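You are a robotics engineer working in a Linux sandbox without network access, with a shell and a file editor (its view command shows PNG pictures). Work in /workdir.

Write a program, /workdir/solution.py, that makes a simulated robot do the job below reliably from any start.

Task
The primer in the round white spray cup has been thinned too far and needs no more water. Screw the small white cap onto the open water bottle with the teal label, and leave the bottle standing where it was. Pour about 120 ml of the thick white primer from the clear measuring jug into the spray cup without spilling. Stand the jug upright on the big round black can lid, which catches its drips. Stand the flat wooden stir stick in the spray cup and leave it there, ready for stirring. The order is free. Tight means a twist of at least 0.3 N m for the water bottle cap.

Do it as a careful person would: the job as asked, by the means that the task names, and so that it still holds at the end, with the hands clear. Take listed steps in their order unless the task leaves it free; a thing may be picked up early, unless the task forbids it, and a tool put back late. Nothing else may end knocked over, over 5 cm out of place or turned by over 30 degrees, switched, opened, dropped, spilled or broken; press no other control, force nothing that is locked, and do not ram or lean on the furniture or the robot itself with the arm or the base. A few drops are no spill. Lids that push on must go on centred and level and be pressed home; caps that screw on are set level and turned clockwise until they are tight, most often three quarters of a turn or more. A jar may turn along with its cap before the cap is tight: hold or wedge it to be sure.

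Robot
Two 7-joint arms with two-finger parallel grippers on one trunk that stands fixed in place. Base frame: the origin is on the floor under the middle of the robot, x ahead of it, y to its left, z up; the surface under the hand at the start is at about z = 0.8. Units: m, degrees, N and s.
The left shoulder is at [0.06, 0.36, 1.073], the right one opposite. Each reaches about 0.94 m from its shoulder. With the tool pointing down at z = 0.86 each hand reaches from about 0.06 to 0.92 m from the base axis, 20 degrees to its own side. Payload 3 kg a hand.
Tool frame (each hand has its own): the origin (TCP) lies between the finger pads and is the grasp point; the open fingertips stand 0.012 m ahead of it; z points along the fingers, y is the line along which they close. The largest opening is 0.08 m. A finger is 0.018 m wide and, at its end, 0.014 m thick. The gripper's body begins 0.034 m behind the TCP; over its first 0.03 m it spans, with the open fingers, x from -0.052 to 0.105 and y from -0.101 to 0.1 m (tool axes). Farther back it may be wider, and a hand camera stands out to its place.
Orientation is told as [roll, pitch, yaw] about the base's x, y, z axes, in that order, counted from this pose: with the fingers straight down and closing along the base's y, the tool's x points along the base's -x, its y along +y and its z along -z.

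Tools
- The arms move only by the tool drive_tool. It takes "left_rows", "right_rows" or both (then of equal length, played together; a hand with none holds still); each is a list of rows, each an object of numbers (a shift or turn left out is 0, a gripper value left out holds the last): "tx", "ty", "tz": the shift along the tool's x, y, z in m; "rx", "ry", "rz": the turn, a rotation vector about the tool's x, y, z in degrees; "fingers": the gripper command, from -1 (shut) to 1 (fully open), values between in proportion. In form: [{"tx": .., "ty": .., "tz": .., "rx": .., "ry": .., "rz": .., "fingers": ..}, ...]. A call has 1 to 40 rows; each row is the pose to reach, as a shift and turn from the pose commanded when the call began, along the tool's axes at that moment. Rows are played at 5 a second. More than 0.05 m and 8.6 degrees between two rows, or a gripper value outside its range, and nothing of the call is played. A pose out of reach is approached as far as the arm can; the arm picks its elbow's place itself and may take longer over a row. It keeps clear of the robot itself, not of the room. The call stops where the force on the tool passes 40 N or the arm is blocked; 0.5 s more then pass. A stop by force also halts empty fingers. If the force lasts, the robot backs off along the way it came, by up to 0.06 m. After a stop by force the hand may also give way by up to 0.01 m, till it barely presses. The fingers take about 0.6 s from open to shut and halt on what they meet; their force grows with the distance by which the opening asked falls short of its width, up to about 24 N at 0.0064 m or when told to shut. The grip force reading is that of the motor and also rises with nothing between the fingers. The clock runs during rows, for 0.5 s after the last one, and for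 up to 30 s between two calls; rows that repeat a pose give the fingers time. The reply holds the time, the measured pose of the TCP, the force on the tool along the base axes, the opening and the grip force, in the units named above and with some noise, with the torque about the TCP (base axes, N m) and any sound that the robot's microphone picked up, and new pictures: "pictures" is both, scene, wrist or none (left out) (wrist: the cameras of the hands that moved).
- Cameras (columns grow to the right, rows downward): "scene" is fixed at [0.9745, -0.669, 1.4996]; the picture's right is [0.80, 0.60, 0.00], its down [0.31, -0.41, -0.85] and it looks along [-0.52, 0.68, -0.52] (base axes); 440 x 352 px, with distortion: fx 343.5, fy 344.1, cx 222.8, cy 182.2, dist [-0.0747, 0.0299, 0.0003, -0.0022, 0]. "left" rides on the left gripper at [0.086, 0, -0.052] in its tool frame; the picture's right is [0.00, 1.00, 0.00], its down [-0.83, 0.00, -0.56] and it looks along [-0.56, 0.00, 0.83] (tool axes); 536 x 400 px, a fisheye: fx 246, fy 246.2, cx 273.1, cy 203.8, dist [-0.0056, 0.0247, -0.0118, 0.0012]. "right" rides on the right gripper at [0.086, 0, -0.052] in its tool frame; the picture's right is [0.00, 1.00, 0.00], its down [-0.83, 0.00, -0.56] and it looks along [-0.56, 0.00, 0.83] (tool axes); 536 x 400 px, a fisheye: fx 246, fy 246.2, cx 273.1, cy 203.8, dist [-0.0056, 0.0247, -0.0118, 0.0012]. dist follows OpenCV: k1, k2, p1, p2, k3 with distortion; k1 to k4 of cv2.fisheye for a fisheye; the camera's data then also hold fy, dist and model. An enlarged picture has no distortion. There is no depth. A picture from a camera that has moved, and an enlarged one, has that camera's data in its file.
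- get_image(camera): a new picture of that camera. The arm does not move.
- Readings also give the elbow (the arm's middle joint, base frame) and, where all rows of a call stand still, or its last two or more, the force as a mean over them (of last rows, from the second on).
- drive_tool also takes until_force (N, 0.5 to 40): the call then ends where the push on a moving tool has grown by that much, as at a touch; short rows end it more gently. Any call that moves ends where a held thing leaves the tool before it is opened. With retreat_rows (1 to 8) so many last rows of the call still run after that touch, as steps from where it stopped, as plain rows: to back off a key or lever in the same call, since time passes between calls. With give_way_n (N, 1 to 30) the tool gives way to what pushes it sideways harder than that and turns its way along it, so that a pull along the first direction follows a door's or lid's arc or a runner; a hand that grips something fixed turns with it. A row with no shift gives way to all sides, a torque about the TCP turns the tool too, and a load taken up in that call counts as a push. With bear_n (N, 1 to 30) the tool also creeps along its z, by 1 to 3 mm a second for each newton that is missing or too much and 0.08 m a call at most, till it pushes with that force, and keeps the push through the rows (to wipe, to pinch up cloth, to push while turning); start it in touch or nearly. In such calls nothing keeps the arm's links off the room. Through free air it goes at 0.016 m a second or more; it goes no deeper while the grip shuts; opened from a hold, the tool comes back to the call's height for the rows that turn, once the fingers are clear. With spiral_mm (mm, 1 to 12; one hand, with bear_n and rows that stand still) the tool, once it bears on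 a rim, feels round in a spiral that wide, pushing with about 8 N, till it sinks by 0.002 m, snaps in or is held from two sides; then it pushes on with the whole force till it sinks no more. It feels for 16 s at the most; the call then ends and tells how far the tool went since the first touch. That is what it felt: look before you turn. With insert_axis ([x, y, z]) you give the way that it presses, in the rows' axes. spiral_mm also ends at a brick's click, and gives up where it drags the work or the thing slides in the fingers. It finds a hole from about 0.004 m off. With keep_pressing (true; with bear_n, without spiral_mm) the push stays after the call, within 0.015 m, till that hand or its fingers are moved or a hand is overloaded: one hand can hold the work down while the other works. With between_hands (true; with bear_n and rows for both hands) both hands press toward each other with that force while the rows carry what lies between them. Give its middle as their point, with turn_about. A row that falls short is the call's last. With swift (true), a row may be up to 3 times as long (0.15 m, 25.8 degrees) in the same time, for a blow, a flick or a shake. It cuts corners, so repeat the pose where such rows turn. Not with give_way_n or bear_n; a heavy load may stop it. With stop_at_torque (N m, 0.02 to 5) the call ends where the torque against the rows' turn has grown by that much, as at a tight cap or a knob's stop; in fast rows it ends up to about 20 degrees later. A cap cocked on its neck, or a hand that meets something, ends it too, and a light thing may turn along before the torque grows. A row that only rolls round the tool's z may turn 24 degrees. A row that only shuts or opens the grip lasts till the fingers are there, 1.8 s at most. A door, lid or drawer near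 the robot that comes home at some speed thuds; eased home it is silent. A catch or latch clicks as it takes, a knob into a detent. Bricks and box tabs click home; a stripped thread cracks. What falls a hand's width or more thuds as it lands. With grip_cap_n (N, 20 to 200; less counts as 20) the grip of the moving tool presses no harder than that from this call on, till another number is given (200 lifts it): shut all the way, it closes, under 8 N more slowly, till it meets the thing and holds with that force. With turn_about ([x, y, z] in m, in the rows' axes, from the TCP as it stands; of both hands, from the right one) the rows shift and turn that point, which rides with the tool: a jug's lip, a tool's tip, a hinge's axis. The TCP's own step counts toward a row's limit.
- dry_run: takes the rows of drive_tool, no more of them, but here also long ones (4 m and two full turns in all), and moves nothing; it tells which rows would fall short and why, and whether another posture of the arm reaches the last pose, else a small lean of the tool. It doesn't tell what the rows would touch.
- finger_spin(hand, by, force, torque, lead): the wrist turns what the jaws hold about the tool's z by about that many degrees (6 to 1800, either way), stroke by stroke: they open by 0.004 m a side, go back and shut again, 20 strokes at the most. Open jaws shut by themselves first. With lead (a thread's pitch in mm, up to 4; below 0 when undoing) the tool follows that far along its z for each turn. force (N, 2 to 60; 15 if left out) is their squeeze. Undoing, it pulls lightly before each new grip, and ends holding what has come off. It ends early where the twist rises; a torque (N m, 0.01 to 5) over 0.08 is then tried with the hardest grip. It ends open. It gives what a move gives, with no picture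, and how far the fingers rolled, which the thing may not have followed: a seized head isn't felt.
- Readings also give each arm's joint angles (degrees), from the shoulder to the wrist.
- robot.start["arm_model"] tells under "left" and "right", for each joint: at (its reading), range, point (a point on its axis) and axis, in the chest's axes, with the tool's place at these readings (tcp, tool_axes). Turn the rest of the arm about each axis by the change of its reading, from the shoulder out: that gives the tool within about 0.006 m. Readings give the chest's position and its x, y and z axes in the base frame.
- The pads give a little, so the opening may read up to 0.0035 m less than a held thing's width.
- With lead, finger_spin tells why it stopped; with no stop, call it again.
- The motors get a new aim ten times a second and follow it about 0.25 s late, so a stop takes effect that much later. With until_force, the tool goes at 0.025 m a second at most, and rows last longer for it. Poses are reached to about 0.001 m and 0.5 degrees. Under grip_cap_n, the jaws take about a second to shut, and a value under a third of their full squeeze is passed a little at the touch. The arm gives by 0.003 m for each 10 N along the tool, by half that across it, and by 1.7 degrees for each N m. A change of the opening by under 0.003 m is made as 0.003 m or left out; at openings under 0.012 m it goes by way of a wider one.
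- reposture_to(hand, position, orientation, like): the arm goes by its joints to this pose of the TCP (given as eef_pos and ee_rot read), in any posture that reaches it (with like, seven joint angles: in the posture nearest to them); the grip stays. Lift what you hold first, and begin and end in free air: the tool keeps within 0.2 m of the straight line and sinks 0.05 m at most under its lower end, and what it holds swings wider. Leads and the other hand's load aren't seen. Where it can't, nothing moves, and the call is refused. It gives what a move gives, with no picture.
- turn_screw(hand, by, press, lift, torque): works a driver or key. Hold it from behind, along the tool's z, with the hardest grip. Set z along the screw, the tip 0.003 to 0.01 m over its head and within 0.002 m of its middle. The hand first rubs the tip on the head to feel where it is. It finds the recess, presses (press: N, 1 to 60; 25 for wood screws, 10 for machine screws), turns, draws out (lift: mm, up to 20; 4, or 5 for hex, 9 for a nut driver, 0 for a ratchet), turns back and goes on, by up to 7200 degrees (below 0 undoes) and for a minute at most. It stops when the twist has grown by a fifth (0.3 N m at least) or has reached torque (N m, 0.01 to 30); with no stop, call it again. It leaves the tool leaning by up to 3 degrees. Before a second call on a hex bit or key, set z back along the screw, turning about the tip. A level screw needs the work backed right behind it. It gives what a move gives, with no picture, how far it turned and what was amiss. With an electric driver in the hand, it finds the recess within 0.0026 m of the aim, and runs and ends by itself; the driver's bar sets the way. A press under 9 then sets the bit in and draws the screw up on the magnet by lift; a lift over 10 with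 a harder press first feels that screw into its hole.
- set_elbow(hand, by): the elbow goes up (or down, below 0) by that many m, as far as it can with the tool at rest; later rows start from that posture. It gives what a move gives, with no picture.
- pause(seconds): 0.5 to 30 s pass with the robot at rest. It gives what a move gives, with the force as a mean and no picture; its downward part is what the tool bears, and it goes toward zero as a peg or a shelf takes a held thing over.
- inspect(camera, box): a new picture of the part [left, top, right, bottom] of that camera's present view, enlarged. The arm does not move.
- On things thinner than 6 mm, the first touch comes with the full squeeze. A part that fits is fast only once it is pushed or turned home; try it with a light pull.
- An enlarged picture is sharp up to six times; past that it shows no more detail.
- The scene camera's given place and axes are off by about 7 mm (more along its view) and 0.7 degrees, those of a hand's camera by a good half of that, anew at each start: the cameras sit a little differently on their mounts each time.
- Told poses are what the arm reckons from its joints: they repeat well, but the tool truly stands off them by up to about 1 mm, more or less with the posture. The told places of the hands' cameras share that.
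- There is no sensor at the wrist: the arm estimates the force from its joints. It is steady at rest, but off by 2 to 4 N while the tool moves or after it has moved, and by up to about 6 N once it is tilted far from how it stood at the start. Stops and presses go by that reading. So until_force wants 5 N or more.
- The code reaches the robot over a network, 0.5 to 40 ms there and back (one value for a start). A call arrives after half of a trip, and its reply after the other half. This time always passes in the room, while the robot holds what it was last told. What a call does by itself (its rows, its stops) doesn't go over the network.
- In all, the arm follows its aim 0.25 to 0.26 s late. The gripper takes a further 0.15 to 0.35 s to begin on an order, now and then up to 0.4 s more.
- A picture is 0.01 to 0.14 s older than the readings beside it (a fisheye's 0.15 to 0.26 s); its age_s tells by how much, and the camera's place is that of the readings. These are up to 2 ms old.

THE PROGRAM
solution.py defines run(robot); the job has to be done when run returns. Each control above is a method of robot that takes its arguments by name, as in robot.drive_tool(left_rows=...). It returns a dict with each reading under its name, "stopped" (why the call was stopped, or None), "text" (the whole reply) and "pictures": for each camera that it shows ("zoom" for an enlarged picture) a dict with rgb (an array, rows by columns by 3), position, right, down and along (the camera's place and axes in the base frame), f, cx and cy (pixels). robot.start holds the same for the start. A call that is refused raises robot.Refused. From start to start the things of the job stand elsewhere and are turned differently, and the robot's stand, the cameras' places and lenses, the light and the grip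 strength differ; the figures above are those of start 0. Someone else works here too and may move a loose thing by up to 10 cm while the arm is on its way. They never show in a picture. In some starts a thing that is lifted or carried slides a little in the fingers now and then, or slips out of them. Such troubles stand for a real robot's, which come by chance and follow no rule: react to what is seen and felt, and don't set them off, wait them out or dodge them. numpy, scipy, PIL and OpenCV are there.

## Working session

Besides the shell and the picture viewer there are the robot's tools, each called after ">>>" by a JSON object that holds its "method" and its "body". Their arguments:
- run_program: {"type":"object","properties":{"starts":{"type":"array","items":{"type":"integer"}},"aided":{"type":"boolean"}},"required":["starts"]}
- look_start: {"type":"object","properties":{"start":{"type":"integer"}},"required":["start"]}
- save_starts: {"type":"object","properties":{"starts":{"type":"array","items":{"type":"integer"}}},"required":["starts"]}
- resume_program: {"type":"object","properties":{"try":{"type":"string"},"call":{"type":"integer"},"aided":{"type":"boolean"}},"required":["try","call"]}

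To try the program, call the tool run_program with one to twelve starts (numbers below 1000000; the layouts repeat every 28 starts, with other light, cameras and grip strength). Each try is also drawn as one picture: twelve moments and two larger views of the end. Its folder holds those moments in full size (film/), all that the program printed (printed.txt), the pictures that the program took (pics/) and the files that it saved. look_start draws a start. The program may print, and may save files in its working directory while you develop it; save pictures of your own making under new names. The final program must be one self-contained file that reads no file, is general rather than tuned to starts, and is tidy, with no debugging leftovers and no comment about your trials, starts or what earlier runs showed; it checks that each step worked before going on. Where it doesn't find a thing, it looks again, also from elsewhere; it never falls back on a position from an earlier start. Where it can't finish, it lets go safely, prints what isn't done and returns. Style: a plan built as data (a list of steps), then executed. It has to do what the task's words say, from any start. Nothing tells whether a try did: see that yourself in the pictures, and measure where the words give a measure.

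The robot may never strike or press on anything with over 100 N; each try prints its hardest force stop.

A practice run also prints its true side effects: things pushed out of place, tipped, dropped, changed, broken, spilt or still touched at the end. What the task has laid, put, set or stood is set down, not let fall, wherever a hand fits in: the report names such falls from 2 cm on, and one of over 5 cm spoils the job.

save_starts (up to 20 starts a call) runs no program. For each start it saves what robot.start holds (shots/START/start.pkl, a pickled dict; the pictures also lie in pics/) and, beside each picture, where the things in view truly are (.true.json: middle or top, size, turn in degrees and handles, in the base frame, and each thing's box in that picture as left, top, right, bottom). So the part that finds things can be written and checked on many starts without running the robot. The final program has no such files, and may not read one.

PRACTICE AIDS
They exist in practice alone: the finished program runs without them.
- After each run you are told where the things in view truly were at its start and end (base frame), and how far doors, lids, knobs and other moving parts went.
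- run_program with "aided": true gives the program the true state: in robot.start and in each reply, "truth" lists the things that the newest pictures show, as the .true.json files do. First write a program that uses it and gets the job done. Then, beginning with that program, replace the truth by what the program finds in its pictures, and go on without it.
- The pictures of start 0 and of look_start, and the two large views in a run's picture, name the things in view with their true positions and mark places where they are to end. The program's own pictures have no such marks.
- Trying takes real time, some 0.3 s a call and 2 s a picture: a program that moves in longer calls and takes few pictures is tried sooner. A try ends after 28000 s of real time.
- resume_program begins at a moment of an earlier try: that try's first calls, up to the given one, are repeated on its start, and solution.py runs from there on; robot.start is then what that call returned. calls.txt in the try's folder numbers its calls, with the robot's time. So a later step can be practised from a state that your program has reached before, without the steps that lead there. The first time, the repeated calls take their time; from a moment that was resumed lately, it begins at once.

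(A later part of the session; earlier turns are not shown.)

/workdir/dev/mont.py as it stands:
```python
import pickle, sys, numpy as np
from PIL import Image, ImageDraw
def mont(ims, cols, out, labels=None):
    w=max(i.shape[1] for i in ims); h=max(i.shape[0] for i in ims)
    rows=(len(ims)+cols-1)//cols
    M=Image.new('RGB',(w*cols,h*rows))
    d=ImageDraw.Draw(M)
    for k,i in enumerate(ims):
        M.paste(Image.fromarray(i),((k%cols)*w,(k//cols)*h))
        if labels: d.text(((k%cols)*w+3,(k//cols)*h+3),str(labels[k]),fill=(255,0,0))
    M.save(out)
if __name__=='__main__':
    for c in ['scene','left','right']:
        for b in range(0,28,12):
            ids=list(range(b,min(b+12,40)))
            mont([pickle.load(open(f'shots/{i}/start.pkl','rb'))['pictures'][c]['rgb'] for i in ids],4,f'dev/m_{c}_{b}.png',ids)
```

```bash
cd /workdir && cat parts/75_cap.py
```

```text
# ----------------------------------------------------------------------------- capping the bottle

SCREWER, HOLDER = "right", "left"
CAP_GRIP = 0.0135                                # from the TCP to the held cap's outer end
CAP_BODY = circle(0.005 * Z, 0.015, 8)
SEATED = BOTTLE_TOP - 0.0048                     # the height of the cap's open end when it rests on the thread
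TWIST = 0.45                                     # N m, with a margin over the 0.3 that count as tight
LEAST_TURN = 150                                 # degrees; a cap that binds sooner sits cocked


def easy_pose(hand, place):
    """Fingers straight down at this place, with the wrist in the middle of its travel."""
    return Pose(place, tool_axes(azimuth(place - shoulder(hand)) - 45 * SIDES[hand]))


def meeting_pose(hand):
    """The hands face each other over the bench, with their fingers crosswise."""
    return Pose((0.46, 0, 1.17), tool_axes(-90 * SIDES[hand], 90) @ turn(Z, 135 + 45 * SIDES[hand]))


class Cap:
    """One hand holds the bottle while the other seats the cap and screws it tight."""

    def __init__(self, bench):
        self.bench, self.rig = bench, bench.rig
        self.on_neck = self.tight = self.upside_down = False
        self.turned = 0.0

    def is_tight(self):
        return self.on_neck and self.tight

    def examine_bottle(self):
        self.bench.need("bottle")
        self.bench.park(HOLDER)
        self.examine_neck()

    def examine_neck(self):
        """Look straight down on the bottle for its exact place, and whether the cap is on it."""
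        bench, bottle = self.bench, self.bench.things["bottle"]
        bench.hover(SCREWER, bottle.p, 1.125)
        view = self.rig.zoom(SCREWER, at(bottle.p, BOTTLE_TOP), 0.033)
        found, strength = fit_round(view, "fitted cap", Pose(at(bottle.p, SEATED)))
        self.on_neck = strength > 0.45 and ring_contrast(view, found, 0.009, 0.02) > 0.4
        if not self.on_neck:
            found, share = fit_neck(view, bottle, unit(at(self.rig.tool(HOLDER).R[:, 1], 0)))
            expect(share > 0.35, "the bottle is not where it was")
        bench.things["bottle"] = Pose(at(found.p, BENCH))

    def examine_cap(self):
        """Look straight down on the cap for its exact place, and whether it lies with its open end up."""
        bench = self.bench
        bench.need("cap", "bottle")
        cap = bench.things["cap"]
        bench.hover(SCREWER, cap.p, 1.12)
        view = self.rig.zoom(SCREWER, cap.p, 0.04)
        found, strength = fit_round(view, "cap", cap)
        expect(strength > 0.5, "the cap is not where it was")
        bench.things["cap"], self.upside_down = found, ring_contrast(view, found, 0.0136, 0.0116) > 0.04

    def grasp_cap(self):
        """Take the cap from the bench, if possible as it is needed for screwing; returns the hand and its lean."""
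        bench, rig = self.bench, self.rig
        self.examine_cap()
        bench.park(SCREWER)
        cap, points, options = bench.things["cap"], hand_points(0.046), []
        for yaw, lean in itertools.product(range(0, 360, 15), (0, 8, -8, 15, -15, -25)):
            grasp = Pose(cap.p + (CAP_GRIP + 0.0001 * abs(lean)) * Z, tool_axes(yaw, lean))
            gap = min(clearance(bench.things, (grasp + up * Z) @ points, ["cap"]) for up in (0, 0.05))
            for hand in SIDES:
                cost = 3 * ((hand, lean) != (SCREWER, 0)) + abs(lean) / 30 + crowding(gap, 0.004, 0.025)
                options.append((cost + strain(hand, grasp) + bench.turning(hand, grasp), hand, grasp, lean))
        hand, grasp, lean = bench.choose(options, lambda hand, grasp, _: bench.way_to(hand, grasp), "the cap")
        rig.move(hand, bench.way_to(hand, grasp + 0.03 * Z), opening=0.046)
        bench.confirm("cap", rig.zoom(hand, cap.p, 0.04))
        bench.take(hand, "cap", grasp, (0.026, 0.033), CAP_BODY)
        return hand, lean

    def shift_cap(self, hand):
        """Set the held cap down away from tall things and from the screwing hand's shoulder."""
        bench, place = self.bench, self.bench.held[hand].stood.p
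        bench.put_down(hand, lambda shift: bench.hemmed_in(place + shift)
                       + 20 * max(0.0, 0.34 - apart(place + shift, shoulder(SCREWER))))
        bench.park(hand)

    def turn_over(self, giver):
        """Pass the cap to the other hand, which takes it by its other end."""
        bench, rig, taker = self.bench, self.rig, OTHER[giver]
        hold = bench.held[giver]
        rig.move(giver, bench.way_to(giver, meeting_pose(giver)), pace=0.7)
        grasp = Pose(rig.tool(giver) @ (self.held_cap(giver) + (CAP_GRIP - CAP_HEIGHT) * Z), meeting_pose(taker).R)
        rig.move(taker, bench.way_to(taker, grasp @ Pose(-0.08 * Z)), opening=0.046)
        rig.move(taker, [grasp], pace=0.15, until_force=8)
        expect(rig.grip(taker, 0.0) > 0.026, "the other hand did not get hold of the cap")
        bench.held[taker] = hold._replace(grasp=easy_pose(taker, hold.grasp.p))
        bench.release(giver)
        bench.park(giver)

    def take_cap(self):
        """Take the cap by its closed end with the screwing hand's fingers straight down; shift or turn it till that works."""
        if self.on_neck:
            return
        for _ in range(5):
            hand, lean = self.grasp_cap()
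            if self.upside_down and not lean:
                self.turn_over(hand)
                hand = OTHER[hand]
            elif (hand, lean) == (SCREWER, 0):
                return
            self.shift_cap(hand)
        raise Trouble("there is no room to take the cap level")

    def held_cap(self, hand=SCREWER):
        """Where the cap's outer end is in the tool's frame."""
        rig = self.rig
        expect(rig.opening(hand) > 0.026, "the cap has slipped out of the fingers")
        offset, share = fit_held_cap([rig.zoom(hand, rig.tool(hand) @ (0.008 * Z), 0.025)])
        return offset if share > 0.4 else CAP_GRIP * Z

    def screwing_pose(self):
        return easy_pose(SCREWER, at(self.bench.things["bottle"].p, SEATED + CAP_GRIP))

    def way_to_neck(self, goal):
        """A way that passes well above the holding hand."""
        return self.bench.way_to(SCREWER, goal, load=np.array([0.085 * Z]))

    def hold_bottle(self):
        bench, rig = self.bench, self.rig
        bench.park(SCREWER)
        bottle, options = bench.things["bottle"], []
        out = azimuth(bottle.p - shoulder(HOLDER))
        for way, (lean, roll, height) in itertools.product(out + np.arange(-80, 81, 10), ((76, 0, 0.905), (86, 180, 0.89))):
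            grasp = Pose(at(bottle.p, height) - 0.005 * heading(way), tool_axes(way, lean) @ turn(Z, roll))
            before = grasp + -0.06 * heading(way)
            gap = min(clearance(bench.things, pose @ OPEN_HAND, ["bottle"]) for pose in (grasp, before))
            options.append((strain(HOLDER, grasp, before) + crowding(gap, 0.012, 0.05) + roll / 360, HOLDER, before, grasp))
        screwing = self.screwing_pose()
        turning = self.way_to_neck(screwing) + [screwing @ Pose(R=turn(Z, angle)) for angle in (60, 0, -60)]
        _, before, grasp = bench.choose(options, lambda hand, before, grasp: bench.way_to(hand, before) + [grasp],
                                        "hold the bottle", then=turning)
        rig.move(HOLDER, bench.way_to(HOLDER, before), opening=0.08)
        self.examine_neck()
        shift = bench.things["bottle"].p - bottle.p
        rig.move(HOLDER, [before + shift, grasp + shift], pace=0.2, until_force=8)
        rig.grip(HOLDER, 0.056)                  # lightly for now: a firm grip presses the neck oval
        bench.held[HOLDER] = Hold("bottle", bench.things["bottle"], rig.tool(HOLDER), OPEN_HAND)
        self.examine_neck()

    def seat_cap(self):
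        """Set the cap on the neck and feel round until it has sunk onto the thread."""
        bench, rig = self.bench, self.rig
        if SCREWER not in bench.held:
            return
        self.turned, self.tight = 0.0, False
        for _ in range(3):
            seat = self.screwing_pose() @ Pose(-self.held_cap()[1] * Y)
            rig.move(SCREWER, self.way_to_neck(seat + 0.02 * Z), pace=0.5)
            bench.lower(SCREWER, seat, 0.004)
            rig.call("drive_tool", **{f"{SCREWER}_rows": [{"tz": 0.0}] * 3}, bear_n=8, spiral_mm=4)
            if -0.004 < rig.tool(SCREWER).p[2] - self.held_cap()[2] - SEATED < 0.0022:
                rig.grip(SCREWER, 0.042)
                del bench.held[SCREWER]
                return
            rig.move(SCREWER, [rig.tool(SCREWER) + 0.02 * Z], pace=0.2)
        raise Trouble("the cap does not sink onto the neck")

    def tighten(self):
        bench, rig, screwing = self.bench, self.rig, self.screwing_pose()
        expect(rig.grip(HOLDER, 0.048) > 0.05, "the bottle is not between the fingers")
        if apart(rig.tool(SCREWER).p, screwing.p) > 0.012:
            rig.move(SCREWER, self.way_to_neck(screwing + 0.03 * Z), pace=0.5, opening=0.042)
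        rig.move(SCREWER, [screwing], pace=0.15, until_force=8)
        reply = rig.call("finger_spin", hand=SCREWER, by=540, force=24, torque=TWIST, lead=3)
        self.turned += reply["fingers rolled"]
        expect("torque asked" in (reply["stopped"] or ""), f"the cap did not come tight: {reply['stopped']}")
        if self.turned < LEAST_TURN:
            rig.call("finger_spin", hand=SCREWER, by=-self.turned - 45, force=40, lead=-3)
            self.turned = 0.0
            raise Trouble("the cap bound too soon and was turned back")
        self.tight = True
        rig.move(SCREWER, [rig.tool(SCREWER) + 0.09 * Z], pace=0.4)
        bench.park(SCREWER)
        bench.release(HOLDER)
```

```bash
cd /workdir && cat parts/60_bench.py parts/90_run.py
```

```text
# ----------------------------------------------------------------------------- the bench

SURVEY = [((0.46, 0.20, 1.14), 0, -34), ((0.60, 0.22, 1.17), 0, 0),       # the left hand's place, yaw and lean
          ((0.50, 0.25, 1.15), -80, 0), ((0.55, 0.25, 1.15), -165, 0)]
SURVEY_SHIFTS = [(0, 0, 0), (-0.08, 0.1, 0.03), (0.06, -0.03, 0.05)]
LEAST_EVIDENCE = {"cup": 0.42, "jug": 0.45, "lid": 0.35, "bottle": 0.28, "stick": 0.55, "cap": 0.4, "can": 0.12}
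# For the last look before a thing is touched: how clearly it has to show, and how far off it may seem.
STILL_THERE = {"jug": (0.5, 0.006), "cap": (0.45, 0.004), "stick": (0.55, 0.006), "cup": (0.45, 0.025), "lid": (0.35, 0.025)}
FINGERTIP = 0.0128                               # the TCP's height with the fingertips just over a surface
SWING_HEIGHT = 1.2                               # from this height up, the hand may swing about as the joints take it
OPEN_HAND = hand_points(0.08)

# What a hand holds, where that stood, the tool's pose as it took it, and the points of both in the tool's frame.
Hold = namedtuple("Hold", "name stood grasp load")


def strain(hand, *tools):
    """A cost that grows as the arm nears its full stretch or reaches far across, or the wrist nears its stop."""
    cost = 0.0
    for tool in tools:
        reach, roll = spare_reach(hand, tool), abs(wrist_roll(hand, tool)[1])
        if reach < 0.004 or roll > 170:
            return math.inf
        across = max(0.0, -SIDES[hand] * tool.p[1] - 0.15)
        cost = max(cost, max(0.0, 1 - reach / 0.07) ** 2 + max(0.0, roll / 110 - 1) + 6 * across)
    return cost


def crowding(gap, least, ample):
    """A cost for a clearance: none from `ample` on, unbearable under `least`."""
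    return math.inf if gap < least else max(0.0, (ample - gap) / (ample - least))


def nearest_hand(place):
    return min(SIDES, key=lambda hand: apart(shoulder(hand), place))


class Bench:
    """What is known of the things on the bench, and how the hands get about over it."""

    def __init__(self, robot):
        self.rig = Rig(robot)
        self.things, self.held, self.doubted, self.rest_joints = {}, {}, {}, {}
        self.views, self.surveys = [], 0
        self.calibrated = dict.fromkeys(SIDES, False)

    def rehearse(self, hand, waypoints, beside=None):
        """The cost of a way for the arm's links and joints, and the joints at its end.

        `beside` gives the other arm's joints, if they will differ from what they are now.
        """
        arm, trail = self.rig.arms[hand], [self.rig.joints(hand)]
        for pose in paced(self.rig.tool(hand), waypoints, 2.0):
            trail.append(arm.track(trail[-1], pose))
            if trail[-1] is None:
                return math.inf, None
        balls = np.array([arm.balls(joints) for joints in trail])
        other = self.rig.arms[OTHER[hand]].balls(self.rig.joints(OTHER[hand]) if beside is None else beside)
        between = np.linalg.norm(balls[..., None, :3] - other[:, :3], axis=-1) - balls[..., 3:] - other[:, 3]
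        room = [min(clearance(self.things, links), (links[:, 2] - links[:, 3]).min() - BENCH)
                for links in balls[:, :-len(HAND_BALLS)]]
        slack = np.degrees(np.minimum(trail - arm.low, arm.high - trail).min(1))
        cost = 0.0
        for gaps, least, ample in ((room, 0.008, 0.05), (between.min((1, 2)), 0.015, 0.07), (slack, -1, 12)):
            cost += crowding(min(gaps), min(least, gaps[0] - 0.003), ample)       # a tight spot may always be left
        return cost, trail[-1]

    def choose(self, options, way_of, what, then=()):
        """The cheapest of the options (cost, hand, ...) whose way, `way_of(hand, ...)`, passes rehearsal and dry run.

        `then` is a way that has to be left open for the other hand.
        """
        queue = sorted((option[0], False, rank) for rank, option in enumerate(options) if option[0] < math.inf)[:300]
        dry_runs = 0
        while queue and dry_runs < 40:
            cost, rehearsed, rank = heapq.heappop(queue)
            _, *option = options[rank]
            hand, way = option[0], way_of(*option)
            if rehearsed:
                dry_runs += 1
                if self.rig.can_follow({hand: way, OTHER[hand]: then} if then else {hand: way}):
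                    return option
                continue
            extra, joints = self.rehearse(hand, way)
            if extra < math.inf and then:
                extra += self.rehearse(OTHER[hand], then, joints)[0]
            if extra < math.inf:
                heapq.heappush(queue, (cost + extra, True, rank))
        raise Trouble(f"no hand finds a way to {what}")

    def load(self, hand):
        return self.held[hand].load if hand in self.held else OPEN_HAND

    def way_to(self, hand, goal, load=None, start=None):
        """Waypoints that go up, across above everything on the bench, and down to the goal."""
        load = self.load(hand) if load is None else load
        floor = BENCH + 0.022 + max(height for name in ("bottle", *self.things) for _, _, height in BULK[name])
        first, last = (raised(pose, load, floor) for pose in (start or self.rig.tool(hand), goal))
        return [first] + [raised(pose, load, floor) for pose in sweep(hand, first, last)] + [goal]

    def turning(self, hand, goal):
        """A small cost for rolling the wrist from where it is to this pose."""
        return abs(wrist_roll(hand, goal)[0] - wrist_roll(hand, self.rig.tool(hand))[0]) / 300

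    def rest(self, hand):
        """Where a hand waits; a loaded one stays well over the bench, in case its load slips."""
        return rest_pose(hand) + 0.1 * X if hand in self.held else rest_pose(hand)

    def is_resting(self, hand):
        return apart(self.rig.tool(hand).p, self.rest(hand).p) < 0.01

    def rise(self, hand):
        """Lift the hand far above everything, on a slant if the arm cannot go straight up."""
        here, options = self.rig.tool(hand), []
        if here.p[2] > SWING_HEIGHT - 0.01:
            return
        for far, way in [(0, 0), *itertools.product((0.06, 0.12, 0.2), range(0, 360, 30))]:
            top = Pose(at(here.p + far * heading(way), SWING_HEIGHT), here.R)
            gaps = [clearance(self.things, pose @ self.load(hand)) for pose in [here, *paced(here, [top], 0.5)]]
            options.append((5 * far + crowding(min(gaps), min(0.004, gaps[0] - 0.002), 0.03), hand, top))
        _, top = self.choose(options, lambda hand, top: [top], "get clear of the bench")
        self.rig.move(hand, [top], pace=0.5)

    def park(self, *hands):
        """Take these hands to their places of rest, with the arms in their usual posture."""
        rig = self.rig
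        for hand in hands:
            rest = self.rest(hand)
            way = self.way_to(hand, rest)
            if not self.is_resting(hand) and self.rehearse(hand, way)[1] is not None:
                rig.follow({hand: way}, settle=0)
            like = self.rest_joints.setdefault(hand, rig.joints(hand))
            if not self.is_resting(hand) or np.degrees(np.abs(rig.joints(hand) - like).max()) > 25:
                self.rise(hand)
                with contextlib.suppress(Trouble):
                    rig.call("reposture_to", hand=hand, position=rest.p.tolist(), orientation=[0, 0, 0],
                             like=np.degrees(like).tolist())
            expect(self.is_resting(hand), f"the {hand} hand does not get to its place of rest")

    # ------------------------------------------------------------------------- looking

    def survey(self):
        """Look over the whole bench with the free hands, each time from other places, and note where things are."""
        rig, views = self.rig, {hand: [] for hand in SIDES if hand not in self.held}
        shift = SURVEY_SHIFTS[self.surveys % len(SURVEY_SHIFTS)]
        if self.surveys:
            self.park(*views)
        self.surveys += 1
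        for place, yaw, lean in SURVEY:
            goals = {hand: Pose(np.add(place, shift) * (1, SIDES[hand], 1), tool_axes(SIDES[hand] * yaw, lean))
                     for hand in views}
            rig.follow({hand: sweep(hand, rig.tool(hand), goal) for hand, goal in goals.items()},
                       opening=0.08, pictures="wrist")
            for hand in views:
                views[hand].append(rig.view(hand, rig.state["pictures"][hand]))
        rig.follow({hand: sweep(hand, rig.tool(hand), rest_pose(hand)) for hand in views}, settle=0)
        self.park(*views)
        for hand in views:
            if not self.calibrated[hand]:
                rig.mount[hand], self.calibrated[hand] = calibrate(views[hand])
        self.views = list(itertools.chain(*views.values()))
        self.note_things()

    def note_things(self):
        """Find the things in the survey's views; what one hand alone fails to see is taken to be still there."""
        known, carried = self.things, [hold.name for hold in self.held.values()]
        self.things = {name: pose for name, pose in known.items() if name not in LEAST_EVIDENCE}
        for name in (name for name in LEAST_EVIDENCE if name not in carried):
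            pose = self.search(name, known.get(name))
            if pose or (carried and name in known):
                self.things[name] = pose or known[name]

    def search(self, name, last):
        """Where the survey shows a thing, or None; a round one is first looked for at its last place."""
        if name == "stick":
            pose, strength = spot_stick(self.views)
            return pose if strength >= LEAST_EVIDENCE[name] else None
        taken = [(pose @ (offset * X), radius + 0.01) for other, pose in self.things.items()
                 if other in LEAST_EVIDENCE and {other, name} != {"jug", "lid"} for offset, radius, _ in BULK[other]]
        looks = ("jug", "used jug") if name == "jug" else (name,)
        areas = [((0.5, 1.3), WORK_AREA[1])] if name == "can" else [around(last.p, 0.03), WORK_AREA] if last else [WORK_AREA]
        for area in areas:
            pose, strength = max((spot(self.views, look, area, taken) for look in looks), key=lambda found: found[1])
            if strength >= LEAST_EVIDENCE[name]:
                return pose if not last else last if apart(last.p, pose.p) < 0.01 else Pose(pose.p, last.R)
        return None

    def need(self, *names):
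        """Make sure that these things have been found."""
        for _ in SURVEY_SHIFTS:
            if any(name not in self.things for name in names):
                self.survey()
        for name in names:
            expect(name in self.things, f"the {name} is nowhere to be seen")

    def hover(self, hand, place, height, lean=-18):
        """Bring the hand's camera straight above a place."""
        options = []
        for yaw in range(0, 360, 15):
            axes = tool_axes(yaw, lean)
            pose = Pose(at(place, height) - axes @ CAMERA, axes)
            cost = crowding(clearance(self.things, pose @ OPEN_HAND), 0.01, 0.02)
            options.append((cost + strain(hand, pose) + self.turning(hand, pose), hand, pose))
        _, pose = self.choose(options, self.way_to, "look down on its work")
        self.rig.move(hand, self.way_to(hand, pose))

    def watch(self, hand, centre):
        """An enlarged picture of a place, from a resting hand that is turned toward it."""
        rest = rest_pose(hand).p
        slant = math.degrees(math.atan2(apart(centre, rest), rest[2] - centre[2]))
        goal = Pose(rest, tool_axes(azimuth(centre - rest), slant - 20))
        self.rig.follow({hand: sweep(hand, self.rig.tool(hand), goal)}, opening=0.08)
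        return self.rig.zoom(hand, centre, 0.33 * np.linalg.norm(centre - rest))

    def confirm(self, name, view):
        """Check that nobody has moved a thing, unless it was doubted before and then found at the same place."""
        known, (least, slack) = self.things[name], STILL_THERE[name]
        if name in self.doubted and apart(self.doubted[name].p, known.p) < slack:
            return
        found, strength = refit(view, name, known)
        if strength < least or apart(found.p, known.p) > slack:
            self.doubted[name] = known
            raise Trouble(f"the {name} no longer shows where it was")

    def examine_cup(self):
        self.need("cup")
        cup = self.things["cup"]
        hand = nearest_hand(cup.p)
        self.park(OTHER[hand])
        way = at(cup.p - shoulder(hand), 0)
        place = shoulder(hand) + unit(way) * min(np.linalg.norm(way) - 0.06, 0.72)
        self.rig.move(hand, self.way_to(hand, Pose(at(place, 1.1), tool_axes(azimuth(way)))))
        found, strength = fit_cup(self.rig.zoom(hand, cup.p + 0.06 * Z, 0.1), cup)
        expect(strength > 0.45, "the cup is not where it was")
        self.things["cup"] = found

    def is_bare(self, place):
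        """Whether the last survey showed plain wood around this place; glare pales it in many of the views."""
        samples = [view.sample(circle(at(place, BENCH), 0.035, 16)) for view in self.views]
        return np.mean(sum(seen * ((woodiness(rgb) > 0.15) - 0.25) for rgb, seen in samples) > 0) > 0.9

    def hemmed_in(self, place):
        """A cost for a place where tall things leave a hand little room."""
        return 30 * max(0.0, 0.17 - clearance(self.things, at(place, BENCH)[None], ["stick", "lid", "cap"]))

    # ------------------------------------------------------------------------- taking and leaving

    def take(self, hand, name, grasp, widths, body):
        """Go down to a thing, whose points `body` gives in its own frame, shut the fingers and lift it a little."""
        rig = self.rig
        rig.move(hand, [grasp + 0.004 * Z], pace=0.15, until_force=8)
        rig.follow({hand: [grasp]}, pace=0.035, until_force=8)
        width, tool = rig.grip(hand, 0.0), rig.tool(hand)
        expect(widths[0] < width < widths[1], f"the fingers shut to {width:.4f} m, which is not the {name}")
        stood = self.things.pop(name)
        load = np.concatenate([hand_points(width + 0.02), tool.inverse() @ stood @ body])
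        self.held[hand] = Hold(name, stood, tool, load)
        rig.move(hand, [tool + 0.03 * Z], pace=0.25)
        expect(self.carries(hand), f"the {name} has slipped out of the fingers")

    def carries(self, hand):
        hold = self.held.get(hand)
        return bool(hold) and self.rig.opening(hand) > 0.002 and self.rig.tool(hand).gap(hold.grasp)[0] > 0.003

    def lower(self, hand, goal, beyond=0.0):
        """Lower the hand gently to this pose and so far beyond, or until it touches down."""
        self.rig.follow({hand: [goal + -beyond * Z]}, pace=0.035, until_force=5)

    def release(self, hand):
        """Open the fingers gently and draw them back."""
        rig, width = self.rig, self.rig.opening(hand)
        for more in (0.003, 0.007, 0.011, 0.025):
            rig.grip(hand, width + more)
        self.held.pop(hand, None)
        rig.follow({hand: [rig.tool(hand) @ Pose(-0.06 * Z)]}, pace=0.3, settle=0)

    def put_down(self, hand, drawback=lambda shift: 0.0):
        """Set what the hand carries on a free place near its old one; `drawback` adds a cost for each shift."""
        hold, here, options = self.held[hand], self.rig.tool(hand), []
        edge = min((front(name, pose) + 0.02 for name, pose in self.things.items()), default=math.inf)
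        to_edge = max(0.0, front(hold.name, hold.stood) - edge)       # the bench is known to reach so far toward the robot

        def gap(poses):
            return min(clearance(self.things, pose @ hold.load) for pose in poses)

        for far, way in [(0, 0), *itertools.product((0.04, 0.08, 0.12, 0.16, 0.2, 0.25, 0.3, 0.36), range(0, 360, 15))]:
            shift = far * heading(way)
            goal = hold.grasp + shift
            if not far or (shift[0] > -to_edge - 0.001 and self.is_bare(goal.p)):
                above = goal + 0.02 * Z
                awkward = strain(hand, goal) + crowding(gap([goal, goal + 0.05 * Z]), 0.004, 0.025)
                cost = 3 * far + drawback(shift) + min(awkward, 20)
                options.append((cost + 0.5, hand, self.way_to(hand, above), goal))
                if here.gap(hold.grasp)[0] < 0.05:
                    options.append((cost + crowding(gap(paced(here, [above], 0.5)), 0.003, 0.02), hand, [above], goal))
        _, _, waypoints, goal = options[0]
        with contextlib.suppress(Trouble):
            _, waypoints, goal = self.choose(options, lambda hand, waypoints, goal: waypoints + [goal], "a free place")
        if not self.rig.follow({hand: waypoints}, pace=0.4):
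            self.lower(hand, goal, 0.01 if hold.name == "jug" else -0.001)
            self.things[hold.name] = hold.stood + (goal.p - hold.grasp.p)
        self.release(hand)

    def clear_hands(self):
        """Let go, set down whatever is still carried, and take both hands to rest."""
        rig = self.rig
        for hand in sorted(SIDES, key=lambda hand: -rig.tool(hand).p[2]):
            if self.carries(hand):
                aside = Pose(self.rest(hand).p, self.held[hand].grasp.R)
                rig.follow({hand: self.way_to(hand, Pose(aside.p, turn(Z, -wrist_roll(hand, aside)[1]) @ aside.R))}, pace=0.6)
            if not self.carries(hand) and (hand in self.held or not self.is_resting(hand)):
                self.release(hand)
                self.park(hand)
        for hand in list(self.held):
            self.survey()
            self.put_down(hand)
            self.park(hand)


# ----------------------------------------------------------------------------- the plan

Step = namedtuple("Step", "title look is_done actions")
ATTEMPTS = 5


def make_plan(bench):
    primer, cap, stick = Primer(bench), Cap(bench), Stick(bench)
    return [
        Step("pour about 120 ml of primer into the spray cup", primer.examine_jug, primer.is_poured,
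             [primer.plan_pour, primer.take_jug, primer.tip_jug, primer.stand_jug]),
        Step("stand the jug on the can lid", primer.examine_jug, primer.is_on_lid,
             [primer.plan_carry, primer.take_jug, primer.stand_jug]),
        Step("screw the cap onto the water bottle", cap.examine_bottle, cap.is_tight,
             [cap.take_cap, cap.hold_bottle, cap.seat_cap, cap.tighten]),
        Step("stand the stir stick in the spray cup", stick.examine_stick, stick.is_standing,
             [stick.plan, stick.take_stick, stick.stand_stick]),
    ]


def carry_out(step, bench):
    """Look and act in turn until the step is seen to be done; after trouble, clear the hands and survey afresh."""
    for attempts_left in range(ATTEMPTS, -1, -1):
        try:
            step.look()
            if step.is_done():
                return True
            for action in step.actions if attempts_left else ():
                action()
        except Trouble as trouble:
            print(f"{step.title}: {trouble}")
            bench.clear_hands()
            bench.survey()
    return False


def run(robot):
    bench = Bench(robot)
    plan, done = make_plan(bench), []
    try:
        for step in plan:
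            if carry_out(step, bench):
                done.append(step)
        bench.clear_hands()
    except Trouble as trouble:
        print(f"giving up: {trouble}")
    for step in plan:
        print(f"{'done' if step in done else 'NOT DONE'}: {step.title}")
```

```bash
cd /workdir && cat parts/70_primer.py parts/80_stick.py parts/50_rig.py
```

```text
# ----------------------------------------------------------------------------- pouring the primer

PORTION, PORTION_SLACK = 120.0, 12.0             # ml
LID_TOP = BENCH + 0.0088


def jug_grip(around, lean, flipped):
    """The tool in the jug's frame when it pinches the wall `around` degrees from the handle."""
    out, height = heading(180 + around), JUG_TOP - (0.028 - 0.00035 * abs(lean))
    z = unit(-Z - 0.066 * out)
    y = unit(out - z * (out @ z)) * (-1 if flipped else 1)
    z = turn(y, lean) @ z
    return Pose((bore(height) + 0.001) * out + height * Z, np.column_stack([np.cross(y, z), y, z]))


def pouring(cup, way, tilt, above=0.022):
    """The jug with its spout over the cup's mouth, pointing along the azimuth `way`."""
    spout = Pose(at(cup.p, CUP_TOP + above) + 0.002 * heading(way), turn(Z, way) @ turn(Y, tilt))
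    return spout @ Pose((-SPOUT_TIP, 0, -JUG_TOP))


def approach(hand, cup, way):
    """The tilted jug high over the cup, drawn back toward the shoulder to spare the arm's reach."""
    return pouring(cup, way, 45, 0.19) + 0.06 * heading(azimuth(shoulder(hand) - cup.p))


def hanging(jug, tilt):
    """The jug a little above this place; the more it is tilted, the less its weight pries at the fingers."""
    return jug @ Pose((0.05, 0, 0.03), turn(Y, tilt)) @ Pose(-0.05 * X)


class Primer:
    """Pours by the jug's tilt, measures by the level left in it, and stands the jug on the lid."""

    def __init__(self, bench):
        self.bench, self.rig = bench, bench.rig
        self.hand = self.grip = self.way = None
        self.full = self.left = self.keep = None         # ml in the jug at first, now, and once the portion is out
        self.pours, self.spout_is_clear = 0, False

    def is_poured(self):
        return self.full is not None and self.full - self.left > PORTION - PORTION_SLACK

    def is_on_lid(self):
        things = self.bench.things
        return "jug" in things and "lid" in things and apart(things["jug"].p, things["lid"].p) < 0.02

    def gauge(self, hand):
        """Look straight down into the jug for its place and its spout; returns how much it holds."""
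        bench, foot = self.bench, self.bench.things["jug"].p
        foot = at(foot, LID_TOP if apart(foot, bench.things["lid"].p) < 0.084 else BENCH)
        bench.park(OTHER[hand])
        bench.hover(hand, foot, 1.17)
        view = self.rig.zoom(hand, foot + 0.13 * Z, 0.098)
        found, level, share = fit_primer(view, Pose(foot))
        expect(share > 0.7 and apart(found, foot) < 0.02, "the jug is not where it was")
        spout, lead = fit_spout(view, found)
        bench.things["jug"], self.spout_is_clear = Pose(found, turn(Z, spout)), lead > 0.05
        return millilitres(level)

    def examine_jug(self):
        """One camera measures before and after, so that its error cancels; the other helps to set the aim."""
        bench, readings = self.bench, []
        bench.need("jug", "lid")
        hand, foot = nearest_hand(bench.things["lid"].p), bench.things["jug"].p
        if apart(shoulder(hand), foot) > 0.75:
            hand = OTHER[hand]
        elif self.full is None:
            with contextlib.suppress(Trouble):
                readings.append(self.gauge(OTHER[hand]))
        self.left = self.gauge(hand)
        if self.full is None:
            self.full, self.keep = self.left, np.mean([*readings, self.left]) - PORTION
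        print(f"the jug holds {self.left:.0f} ml, so {self.full - self.left:.0f} ml have been poured")

    def grips(self, hand):
        """The ways for a hand to take the jug and later stand it on the lid, each with its cost."""
        expect(self.spout_is_clear, "the jug's spout cannot be made out")
        things, fingers = self.bench.things, hand_points(0.03)
        lid = [Pose(at(things["lid"].p, LID_TOP), turn(Z, yaw)) for yaw in range(0, 360, 30)]
        for around, lean, flipped in itertools.product((26, -26), (0, 12, -12, 22, -22), (False, True)):
            grip = jug_grip(around, lean, flipped)
            grasp = things["jug"] @ grip
            scale_edge_on = abs(unit(grip @ CAMERA - SCALE_MIDDLE)[1]) < 0.3
            cost = (abs(lean) / 60 + 0.8 * scale_edge_on + strain(hand, grasp, grasp + 0.23 * Z)
                    + min(strain(hand, jug @ grip, jug @ grip + 0.22 * Z) for jug in lid)
                    + crowding(clearance(things, grasp @ fingers, ["jug"]), 0.006, 0.03))
            if cost < math.inf:
                yield cost, grip

    def plan_pour(self):
        bench = self.bench
        bench.need("jug", "cup", "lid", "bottle")
        bench.examine_cup()
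        bench.park(*SIDES)
        jug, cup, options = bench.things["jug"], bench.things["cup"], []
        for hand in SIDES:
            home = azimuth(shoulder(hand) - cup.p)
            for (cost, grip), way in itertools.product(self.grips(hand), home + np.arange(-90, 91, 15)):
                poses = [approach(hand, cup, way), pouring(cup, way, 45, 0.06), pouring(cup, way, 52), pouring(cup, way, 78)]
                cost += strain(hand, *(pose @ grip for pose in poses)) + abs(abs(way - home) - 50) / 200
                if cost < math.inf:
                    points = np.concatenate([grip @ HAND_BODY[::3], JUG_BODY[::2]])
                    gap = min(clearance(bench.things, pose @ points, ["jug", "cup"]) for pose in poses)
                    options.append((cost + crowding(gap, 0.015, 0.06), hand, grip, way))

        def way_of(hand, grip, way):
            load = np.concatenate([OPEN_HAND, grip.inverse() @ JUG_BODY])
            return (bench.way_to(hand, jug @ grip) + bench.way_to(hand, approach(hand, cup, way) @ grip, load, jug @ grip)
                    + [pouring(cup, way, 45, 0.06) @ grip] + [pouring(cup, way, tilt) @ grip for tilt in (52, 78)])

        self.hand, self.grip, self.way = bench.choose(options, way_of, "pour")

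    def plan_carry(self):
        bench = self.bench
        bench.park(*SIDES)
        jug, options = bench.things["jug"], [(cost, hand, grip) for hand in SIDES for cost, grip in self.grips(hand)]
        self.hand, self.grip = bench.choose(options, lambda hand, grip: bench.way_to(hand, jug @ grip), "the jug")

    def take_jug(self):
        bench, rig, hand = self.bench, self.rig, self.hand
        grasp = bench.things["jug"] @ self.grip
        rig.move(hand, bench.way_to(hand, grasp + 0.05 * Z), opening=0.028)
        bench.confirm("jug", rig.look(hand))
        bench.take(hand, "jug", grasp, (0.002, 0.009), JUG_BODY)
        self.check_hold()
        rig.move(hand, bench.way_to(hand, grasp)[:1], pace=0.6)
        self.check_hold()

    def seen_grip(self):
        """How the jug now lies in the fingers, by its scale; as it was taken, if the scale cannot be made out."""
        rig, hand = self.rig, self.hand
        guess = rig.tool(hand) @ self.grip.inverse()
        jug, share = fit_scale(rig.zoom(hand, guess @ SCALE_MIDDLE, 0.045), guess)
        return jug.inverse() @ rig.tool(hand) if share > 0.42 else self.grip

    def check_hold(self):
        """Set the jug down again if it has slid so far that the fingers have little of its wall left."""
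        if JUG_TOP - self.seen_grip().p[2] < 0.015:
            self.bench.put_down(self.hand)
            raise Trouble("the jug slid in the fingers and was set down again")

    def tip_jug(self):
        """Tilt the jug over the cup just so far that the portion runs out, and wait until it has."""
        bench, rig, hand, grip = self.bench, self.rig, self.hand, self.grip
        cup = bench.things["cup"]
        keep = self.keep - 7 * max(0, self.pours - 1)        # aim lower where even a second pour fell short
        ready, tilt, high = tilt_keeping(self.left) - 9, tilt_keeping(keep), approach(hand, cup, self.way) @ grip

        def tilted(*tilts, above=0.022):
            return [pouring(cup, self.way, tilt, above) @ grip for tilt in tilts]

        def check_cup():
            view = bench.watch(OTHER[hand], cup.p + 0.06 * Z)
            view.hide(rig.tool(hand) @ grip.inverse() @ JUG_BODY)
            bench.confirm("cup", view)

        rig.move(hand, bench.way_to(hand, high) + tilted(45, above=0.06), pace=0.6)
        check_cup()
        grip = self.seen_grip()
        rig.move(hand, tilted(ready), pace=0.3)
        check_cup()
        try:
            rig.move(hand, tilted(*np.linspace(ready, tilt - 1, 30)[1:]))
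            for _ in range(4):                   # the last degree in short steps, since the arm tends to overshoot
                rig.call("pause", seconds=1)
                grip = self.seen_grip()
                if (rig.tool(hand) @ grip.inverse()).R[2, 2] > math.cos(math.radians(tilt - 0.2)):
                    rig.move(hand, tilted(tilt - 0.1), pace=0.07)
            rig.call("pause", seconds=12)
            self.pours += 1
        finally:
            rig.follow({hand: tilted(ready)}, pace=0.25)
            rig.call("pause", seconds=4)         # the last drips fall into the cup
        rig.move(hand, tilted(45, above=0.06) + [high], pace=0.4, settle=0)

    def stand_jug(self):
        bench, rig, hand, grip = self.bench, self.rig, self.hand, self.grip
        lid, points, options = bench.things["lid"], np.concatenate([grip @ HAND_BODY[::2], JUG_BODY]), []
        for yaw, tilt in itertools.product(range(0, 360, 15), (25, 12, 0)):
            jug = Pose(at(lid.p, LID_TOP), turn(Z, yaw))
            gap = min(clearance(bench.things, pose @ points, ["lid", "stick"]) for pose in (jug, hanging(jug, tilt)))
            above = hanging(jug, tilt) @ grip
            cost = strain(hand, jug @ grip, above, above + 0.19 * Z) + bench.turning(hand, above) + (25 - tilt) / 25
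            options.append((cost + crowding(gap, 0.01, 0.06), hand, above, jug))
        _, above, jug = bench.choose(options, lambda hand, above, jug: bench.way_to(hand, above) + [jug @ grip], "the lid")
        rig.move(hand, bench.way_to(hand, above), pace=0.6)
        bench.confirm("lid", bench.watch(OTHER[hand], lid.p))
        rig.move(hand, [jug @ grip + 0.03 * Z], pace=0.4)
        bench.lower(hand, jug @ grip, 0.004)
        bench.release(hand)
        bench.things["jug"] = jug


# ----------------------------------------------------------------------------- standing the stick

STICK_LEAN = 3.0                                 # degrees; at twice that its tip slides across the cup's floor
PINCH = 0.011 * Z                                # where the fingertips hold the stick's edges
STICK_HAND = hand_points(0.044)


def stick_in_cup(cup, way, side, grip):
    """The tool's poses with the stick on the cup's floor: in the middle, and pushed against the rim.

    The fingers point along the azimuth `way`; `side` is 1 for the far rim and -1 for the near one.
    The stick is held a little past upright, so that it is the rim that tips it to its lean.
    """
    pinch = grip @ PINCH
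    middle = Pose(at(cup.p, CUP_FLOOR + pinch[0]), turn(Z, way) @ turn(Y, -90 - side)) @ Pose(-pinch) @ grip
    out = RIM_REST + (CUP_FLOOR + pinch[0] - CUP_TOP) * math.tan(math.radians(STICK_LEAN))
    return middle, middle + side * out * heading(way)


class Stick:
    """Takes the stick by its edges, turns it upright and stands it on the cup's floor, paddle down."""

    def __init__(self, bench):
        self.bench, self.rig = bench, bench.rig
        self.hand = self.grip = self.way = self.side = None
        self.empty_cup, self.standing = None, False

    def is_standing(self):
        return self.standing

    def watch_cup(self, cup):
        self.bench.park(*SIDES)
        return self.bench.watch(nearest_hand(cup.p), cup.p + 0.17 * Z)

    def examine_stick(self):
        """See whether the stick stands in the cup; if not, find exactly where it lies."""
        bench = self.bench
        if "stood stick" in bench.things:
            cup = bench.things["stood stick"]
            self.standing = spot_stood_stick(self.empty_cup, self.watch_cup(cup), cup) > 0.3
            if self.standing:
                return
        bench.need("stick")
        stick = bench.things["stick"]
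        middle = stick @ (STICK_LENGTH / 2 * X)
        hand = nearest_hand(middle)
        bench.park(OTHER[hand])
        bench.hover(hand, middle, 1.14, -28)
        found, share = fit_stick([self.rig.zoom(hand, middle, 0.17)], stick)
        expect(share > 0.6, "the stick is not where it was")
        bench.things["stick"] = found
        bench.things.pop("stood stick", None)

    def way_over_cup(self, hand, start, grip, middle):
        load = np.concatenate([OPEN_HAND, grip.inverse() @ STICK_OUTLINE])
        return self.bench.way_to(hand, middle + 0.14 * Z, load, start)

    def grips(self, *places):
        """The ways to pinch the lying stick at these distances from its tip, each with its cost and hand."""
        things = self.bench.things
        for hand, along, yaw in itertools.product(SIDES, places, (180, 0)):
            grip = Pose((along, 0, FINGERTIP), tool_axes(yaw))
            gap = clearance(things, things["stick"] @ grip @ STICK_HAND, ["stick"])
            yield strain(hand, things["stick"] @ grip) + crowding(gap, 0.004, 0.025), hand, grip

    def plan(self):
        bench = self.bench
        bench.examine_cup()
        bench.need("stick")
        stick, cup, options = bench.things["stick"], bench.things["cup"], []
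        self.empty_cup = self.watch_cup(cup)
        for cost, hand, grip in self.grips(0.205, 0.242, 0.285):
            for way, side in itertools.product(azimuth(cup.p - shoulder(hand)) + np.arange(-90, 91, 15), (1, -1)):
                middle, tool = stick_in_cup(cup, way, side, grip)
                total = cost + 5 * (grip.p[0] - 0.205) + strain(hand, middle, tool, middle + 0.22 * Z) + 0.2 * (side < 0)
                if total < math.inf:
                    gap = min(clearance(bench.things, pose @ STICK_HAND) for pose in (middle, tool, tool @ Pose(-0.06 * Z)))
                    options.append((total + crowding(gap, 0.012, 0.03), hand, grip, way, side))

        def way_of(hand, grip, way, side):
            middle, tool = stick_in_cup(cup, way, side, grip)
            return bench.way_to(hand, stick @ grip) + self.way_over_cup(hand, stick @ grip, grip, middle) + [middle, tool]

        try:
            self.hand, self.grip, self.way, self.side = bench.choose(options, way_of, "stand the stick")
        except Trouble:
            self.shift_stick()
            raise

    def shift_stick(self):
        """Take the stick by any part that is free, and lay it where its grip end has more room."""
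        bench, stick = self.bench, self.bench.things["stick"]
        options = [(cost - 8 * grip.p[0], hand, grip) for cost, hand, grip in self.grips(*np.linspace(0.02, 0.2, 10))]
        self.hand, self.grip = bench.choose(options, lambda hand, grip: bench.way_to(hand, stick @ grip), "the stick")
        self.take_stick()
        bench.put_down(self.hand, lambda shift: 2 * bench.hemmed_in(stick @ (0.22 * X) + shift))

    def take_stick(self):
        bench, rig, hand = self.bench, self.rig, self.hand
        grasp = bench.things["stick"] @ self.grip
        rig.move(hand, bench.way_to(hand, grasp + 0.03 * Z), opening=0.044)
        bench.confirm("stick", rig.look(hand))
        bench.take(hand, "stick", grasp, (0.018, 0.031), STICK_OUTLINE)

    def stand_stick(self):
        bench, rig, hand = self.bench, self.rig, self.hand
        cup = bench.things["cup"]
        middle, _ = stick_in_cup(cup, self.way, self.side, self.grip)
        rig.move(hand, self.way_over_cup(hand, rig.tool(hand), self.grip, middle), pace=0.8)
        bench.confirm("cup", bench.watch(OTHER[hand], cup.p + 0.06 * Z))
        seen, share = fit_held_stick(rig.look(hand), self.grip.inverse())
        middle, tool = stick_in_cup(cup, self.way, self.side, seen.inverse() if share > 0.5 else self.grip)
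        rig.move(hand, [middle + 0.135 * Z, middle + 0.014 * Z], pace=0.3, until_force=8)
        rig.move(hand, [tool + 0.01 * Z], pace=0.1)
        expect(bench.carries(hand), "the stick has slipped out of the fingers")
        bench.lower(hand, tool, 0.012)
        bench.release(hand)
        bench.things["stood stick"] = cup


# ----------------------------------------------------------------------------- the robot

class Rig:
    """The robot with its latest readings, moved by poses in the base frame."""

    def __init__(self, robot):
        self.robot, self.state = robot, robot.start
        self.mount = {hand: np.zeros(6) for hand in SIDES}
        self.lens = {hand: View(robot.start["pictures"][hand], self.tool(hand)) for hand in SIDES}
        chest = Pose(robot.start["chest position"], np.transpose(robot.start["chest axes"]))
        self.arms = {hand: Arm(hand, robot.start["arm_model"][hand], chest) for hand in SIDES}

    def call(self, name, **arguments):
        try:
            reply = getattr(self.robot, name)(**arguments)
        except self.robot.Refused as refusal:
            raise Trouble(f"{name} was refused: {refusal}") from refusal
        if "left_eef_pos" in reply:
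            self.state = reply
        return reply

    def tool(self, hand):
        angles = Rotation.from_euler("xyz", self.state[f"{hand}_ee_rot"], degrees=True)
        return Pose(self.state[f"{hand}_eef_pos"], angles.as_matrix() @ DOWN)

    def opening(self, hand):
        return self.state[f"{hand}_width"]

    def joints(self, hand):
        return np.radians(self.state[f"{hand}_joint angles"])

    def rows(self, hand, poses, opening=None):
        now, rows, last = self.tool(hand), [], np.zeros(3)
        for pose in poses:
            short = now.turn_to(pose)
            around = short - 360 * short / max(np.linalg.norm(short), 1e-9)       # the same turn, the other way round
            last = min(short, around, key=lambda rotation: np.linalg.norm(rotation - last))
            values = (*((pose.p - now.p) @ now.R), *last)
            rows.append(dict(zip(("tx", "ty", "tz", "rx", "ry", "rz"), map(float, values))))
            if opening is not None:
                rows[-1]["fingers"] = float(np.clip(opening / 0.04 - 1, -1, 1))
        return rows

    def can_follow(self, ways):
        """Whether the robot lets the hands go these ways, one hand after the other."""
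        poses = {hand: [self.tool(hand)] for hand in ways}
        for mover, waypoints in ways.items():
            for hand, way in poses.items():
                way += waypoints if hand == mover else [way[-1]] * len(waypoints)
        reply = self.call("dry_run", **{f"{hand}_rows": self.rows(hand, way[1:41]) for hand, way in poses.items()})
        return not any("fall short" in key for key in reply)

    def follow(self, paths, pace=1.0, opening=None, settle=2, resumes=5, **options):
        """Lead each hand through its waypoints; returns why the move stopped early, or None."""
        steps = {hand: paced(self.tool(hand), waypoints, pace) for hand, waypoints in paths.items()}
        total = max(1, settle + max(map(len, steps.values())))
        for hand, poses in steps.items():
            poses += [paths[hand][-1]] * (total - len(poses))
        for first in range(0, total, 40):
            rows = {f"{hand}_rows": self.rows(hand, poses[first:first + 40], opening) for hand, poses in steps.items()}
            stopped = self.call("drive_tool", **rows, **options)["stopped"]
            if not stopped:
                continue
            if not resumes or "left the tool" not in stopped or any(f"{hand} hand" in stopped for hand in paths):
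                return stopped
            # The idle hand's light hold on the springy bottle can read as lost; that need not stop this move.
            paths = {hand: still_ahead(self.tool(hand), poses[first:]) for hand, poses in steps.items()}
            return self.follow(paths, pace, opening, settle, resumes - 1, **options)
        return None

    def move(self, hand, waypoints, **options):
        """Follow the waypoints and check that the hand got there."""
        stopped = self.follow({hand: waypoints}, **options)
        shift, angle = self.tool(hand).gap(waypoints[-1])
        if shift > 0.006 or angle > 3 or stopped:
            raise Trouble(f"the {hand} hand ended {shift:.3f} m and {angle:.0f} degrees off its goal: {stopped}")

    def grip(self, hand, opening):
        """Drive the fingers to this opening; returns the opening they reach."""
        self.call("drive_tool", **{f"{hand}_rows": self.rows(hand, [self.tool(hand)] * 3, opening)})
        return self.opening(hand)

    def view(self, hand, picture):
        return View(picture, self.tool(hand), self.opening(hand), self.mount[hand])

    def look(self, hand):
        return self.view(hand, self.call("get_image", camera=hand)["pictures"][hand])

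    def zoom(self, hand, centre, radius):
        """An enlarged picture of a ball of this radius."""
        lens = self.lens[hand]
        ball = centre + radius * np.concatenate([np.eye(3), -np.eye(3), unit(list(itertools.product((-1, 1), repeat=3)))])
        pixels = lens.project(lens.tool @ self.tool(hand).inverse() @ ball)
        size = np.array(lens.rgb.shape[1::-1])
        side = np.clip(np.ptp(pixels, axis=0).max(), 60, 300)
        corner = np.clip((pixels.min(0) + pixels.max(0) - side) / 2, 0, size - side)
        box = [int(v) for v in (*corner, *(corner + side))]
        return self.view(hand, self.call("inspect", camera=hand, box=box)["pictures"]["zoom"])
```

```bash
cd /workdir && ls runs | tail -15 && d=$(ls -d runs/029_start170*) && ls $d && ls $d/pics | head -80 && cat $d/printed.txt | head -30 && cat dev/show.sh && cat dev/load.py
```

```text
028_start141
028_start154
028_start161
029_start165
029_start166
029_start167
029_start168
029_start169
029_start170
029_start171
029_start172
029_start173
029_start174
029_start175
029_start182
calls.txt
film
film.png
log.pkl
log.txt
pics
printed.txt
solution.py
000_left.json
000_left.png
000_right.json
000_right.png
000_scene.json
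000_scene.png
001_left.json
001_left.png
001_right.json
001_right.png
002_left.json
002_left.png
002_right.json
002_right.png
003_left.json
003_left.png
003_right.json
003_right.png
005_left.json
005_left.png
005_right.json
005_right.png
011_zoom.json
011_zoom.png
016_zoom.json
016_zoom.png
020_zoom.json
020_zoom.png
025_right.json
025_right.png
031_zoom.json
031_zoom.png
034_zoom.json
034_zoom.png
038_zoom.json
038_zoom.png
039_zoom.json
039_zoom.png
043_zoom.json
043_zoom.png
047_zoom.json
047_zoom.png
051_zoom.json
051_zoom.png
054_zoom.json
054_zoom.png
056_zoom.json
056_zoom.png
068_zoom.json
068_zoom.png
083_zoom.json
083_zoom.png
086_zoom.json
086_zoom.png
090_zoom.json
090_zoom.png
094_zoom.json
094_zoom.png
098_zoom.json
098_zoom.png
117_zoom.json
117_zoom.png
121_zoom.json
121_zoom.png
148_left.json
148_left.png
148_right.json
148_right.png
150_left.json
150_left.png
150_right.json
150_right.png
151_left.json
151_left.png
151_right.json
151_right.png
152_left.json
152_left.png
152_right.json
152_right.png
the jug holds 372 ml, so 0 ml have been poured
the jug holds 247 ml, so 126 ml have been poured
the jug holds 248 ml, so 125 ml have been poured
screw the cap onto the water bottle: the right hand ended 0.184 m and 8 degrees off its goal: stopped in row 7 (right hand): the held thing left the tool; the commanded pose is now the measured one
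screw the cap onto the water bottle: no hand finds a way to look down on its work
screw the cap onto the water bottle: no hand finds a way to look down on its work
screw the cap onto the water bottle: no hand finds a way to look down on its work
screw the cap onto the water bottle: no hand finds a way to look down on its work
done: pour about 120 ml of primer into the spray cup
done: stand the jug on the can lid
NOT DONE: screw the cap onto the water bottle
done: stand the stir stick in the spray cup
calls 222 clock 497.1 real 1598
#!/bin/bash
grep -v "inhand\|^    {" /workdir/runs/$1/log.txt | sed 's/ F \[[^]]*\]//' | grep -v "survey [lr] \|/release\|/park " | cut -c1-165
import glob, pickle, sys, time, os
from PIL import Image, ImageDraw
for _f in sorted(glob.glob('/workdir/parts/*.py')): exec(compile(open(_f).read(),_f,'exec'))
np.set_printoptions(precision=4,suppress=True,linewidth=200)
sys.path.insert(0,'/workdir/dev')
from mont import mont
def toolpose(d): return Pose(d['pos'],Rotation.from_euler('xyz',d['rot'],degrees=True).as_matrix()@DOWN)
def mkview(d,mount=np.zeros(6)): return View(d['pic'],toolpose(d),d['width'],mount)
def dataset(run):
    data=pickle.load(open(run+'/data.pkl','rb'))
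    mf=run+'/mount.pkl'
    if not os.path.exists(mf):
        pickle.dump({h:calibrate([mkview(d) for d in data if d['hand']==h and d['tag'].startswith('survey')])[0] for h in('left','right')},open(mf,'wb'))
    m=pickle.load(open(mf,'rb'))
    V={}
    for d in data:
        v=mkview(d,m[d['hand']]); v.truth=d['truth']; V[d['tag']+(d['hand'][0] if d['tag'].startswith('survey') else '')]=v
    return V,data[-1]['truth']
def draw(v,pts=(),col=(255,0,0),img=None,sc=1):
    im=np.clip(v.rgb,0,255).astype(np.uint8).copy() if img is None else img
    if sc!=1 and img is None: im=cv2.resize(im,None,fx=sc,fy=sc,interpolation=cv2.INTER_CUBIC)
    if len(pts):
        for u in (v.project(np.asarray(pts).reshape(-1,3))+0.5)*sc-0.5:
            if np.all(np.abs(u)<5000): cv2.circle(im,(int(round(u[0])),int(round(u[1]))),0,col,-1)
    return im
def runviews(run,where=''):
    D=pickle.load(open(run+'/log.pkl','rb')); out=[]
    for d in D['views']:
        if where in d['where']+'$':
            pic=dict(d['pic']); pic['rgb']=cv2.imdecode(pic['rgb'],1)
            v=View(pic,Pose(*d['tool']),d['width'],D['mount'][d['hand']]); v.truth=d['truth']; v.where=d['where']; v.n=d['n']; v.hand=d['hand']; v.things={k:Pose(*x) for k,x in d.get('things',{}).items()}; v.held=d.get('held'); out.append(v)
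    return out
def u8(v,sc=1): return cv2.resize(np.clip(v.rgb,0,255).astype(np.uint8),None,fx=sc,fy=sc,interpolation=cv2.INTER_AREA)
```

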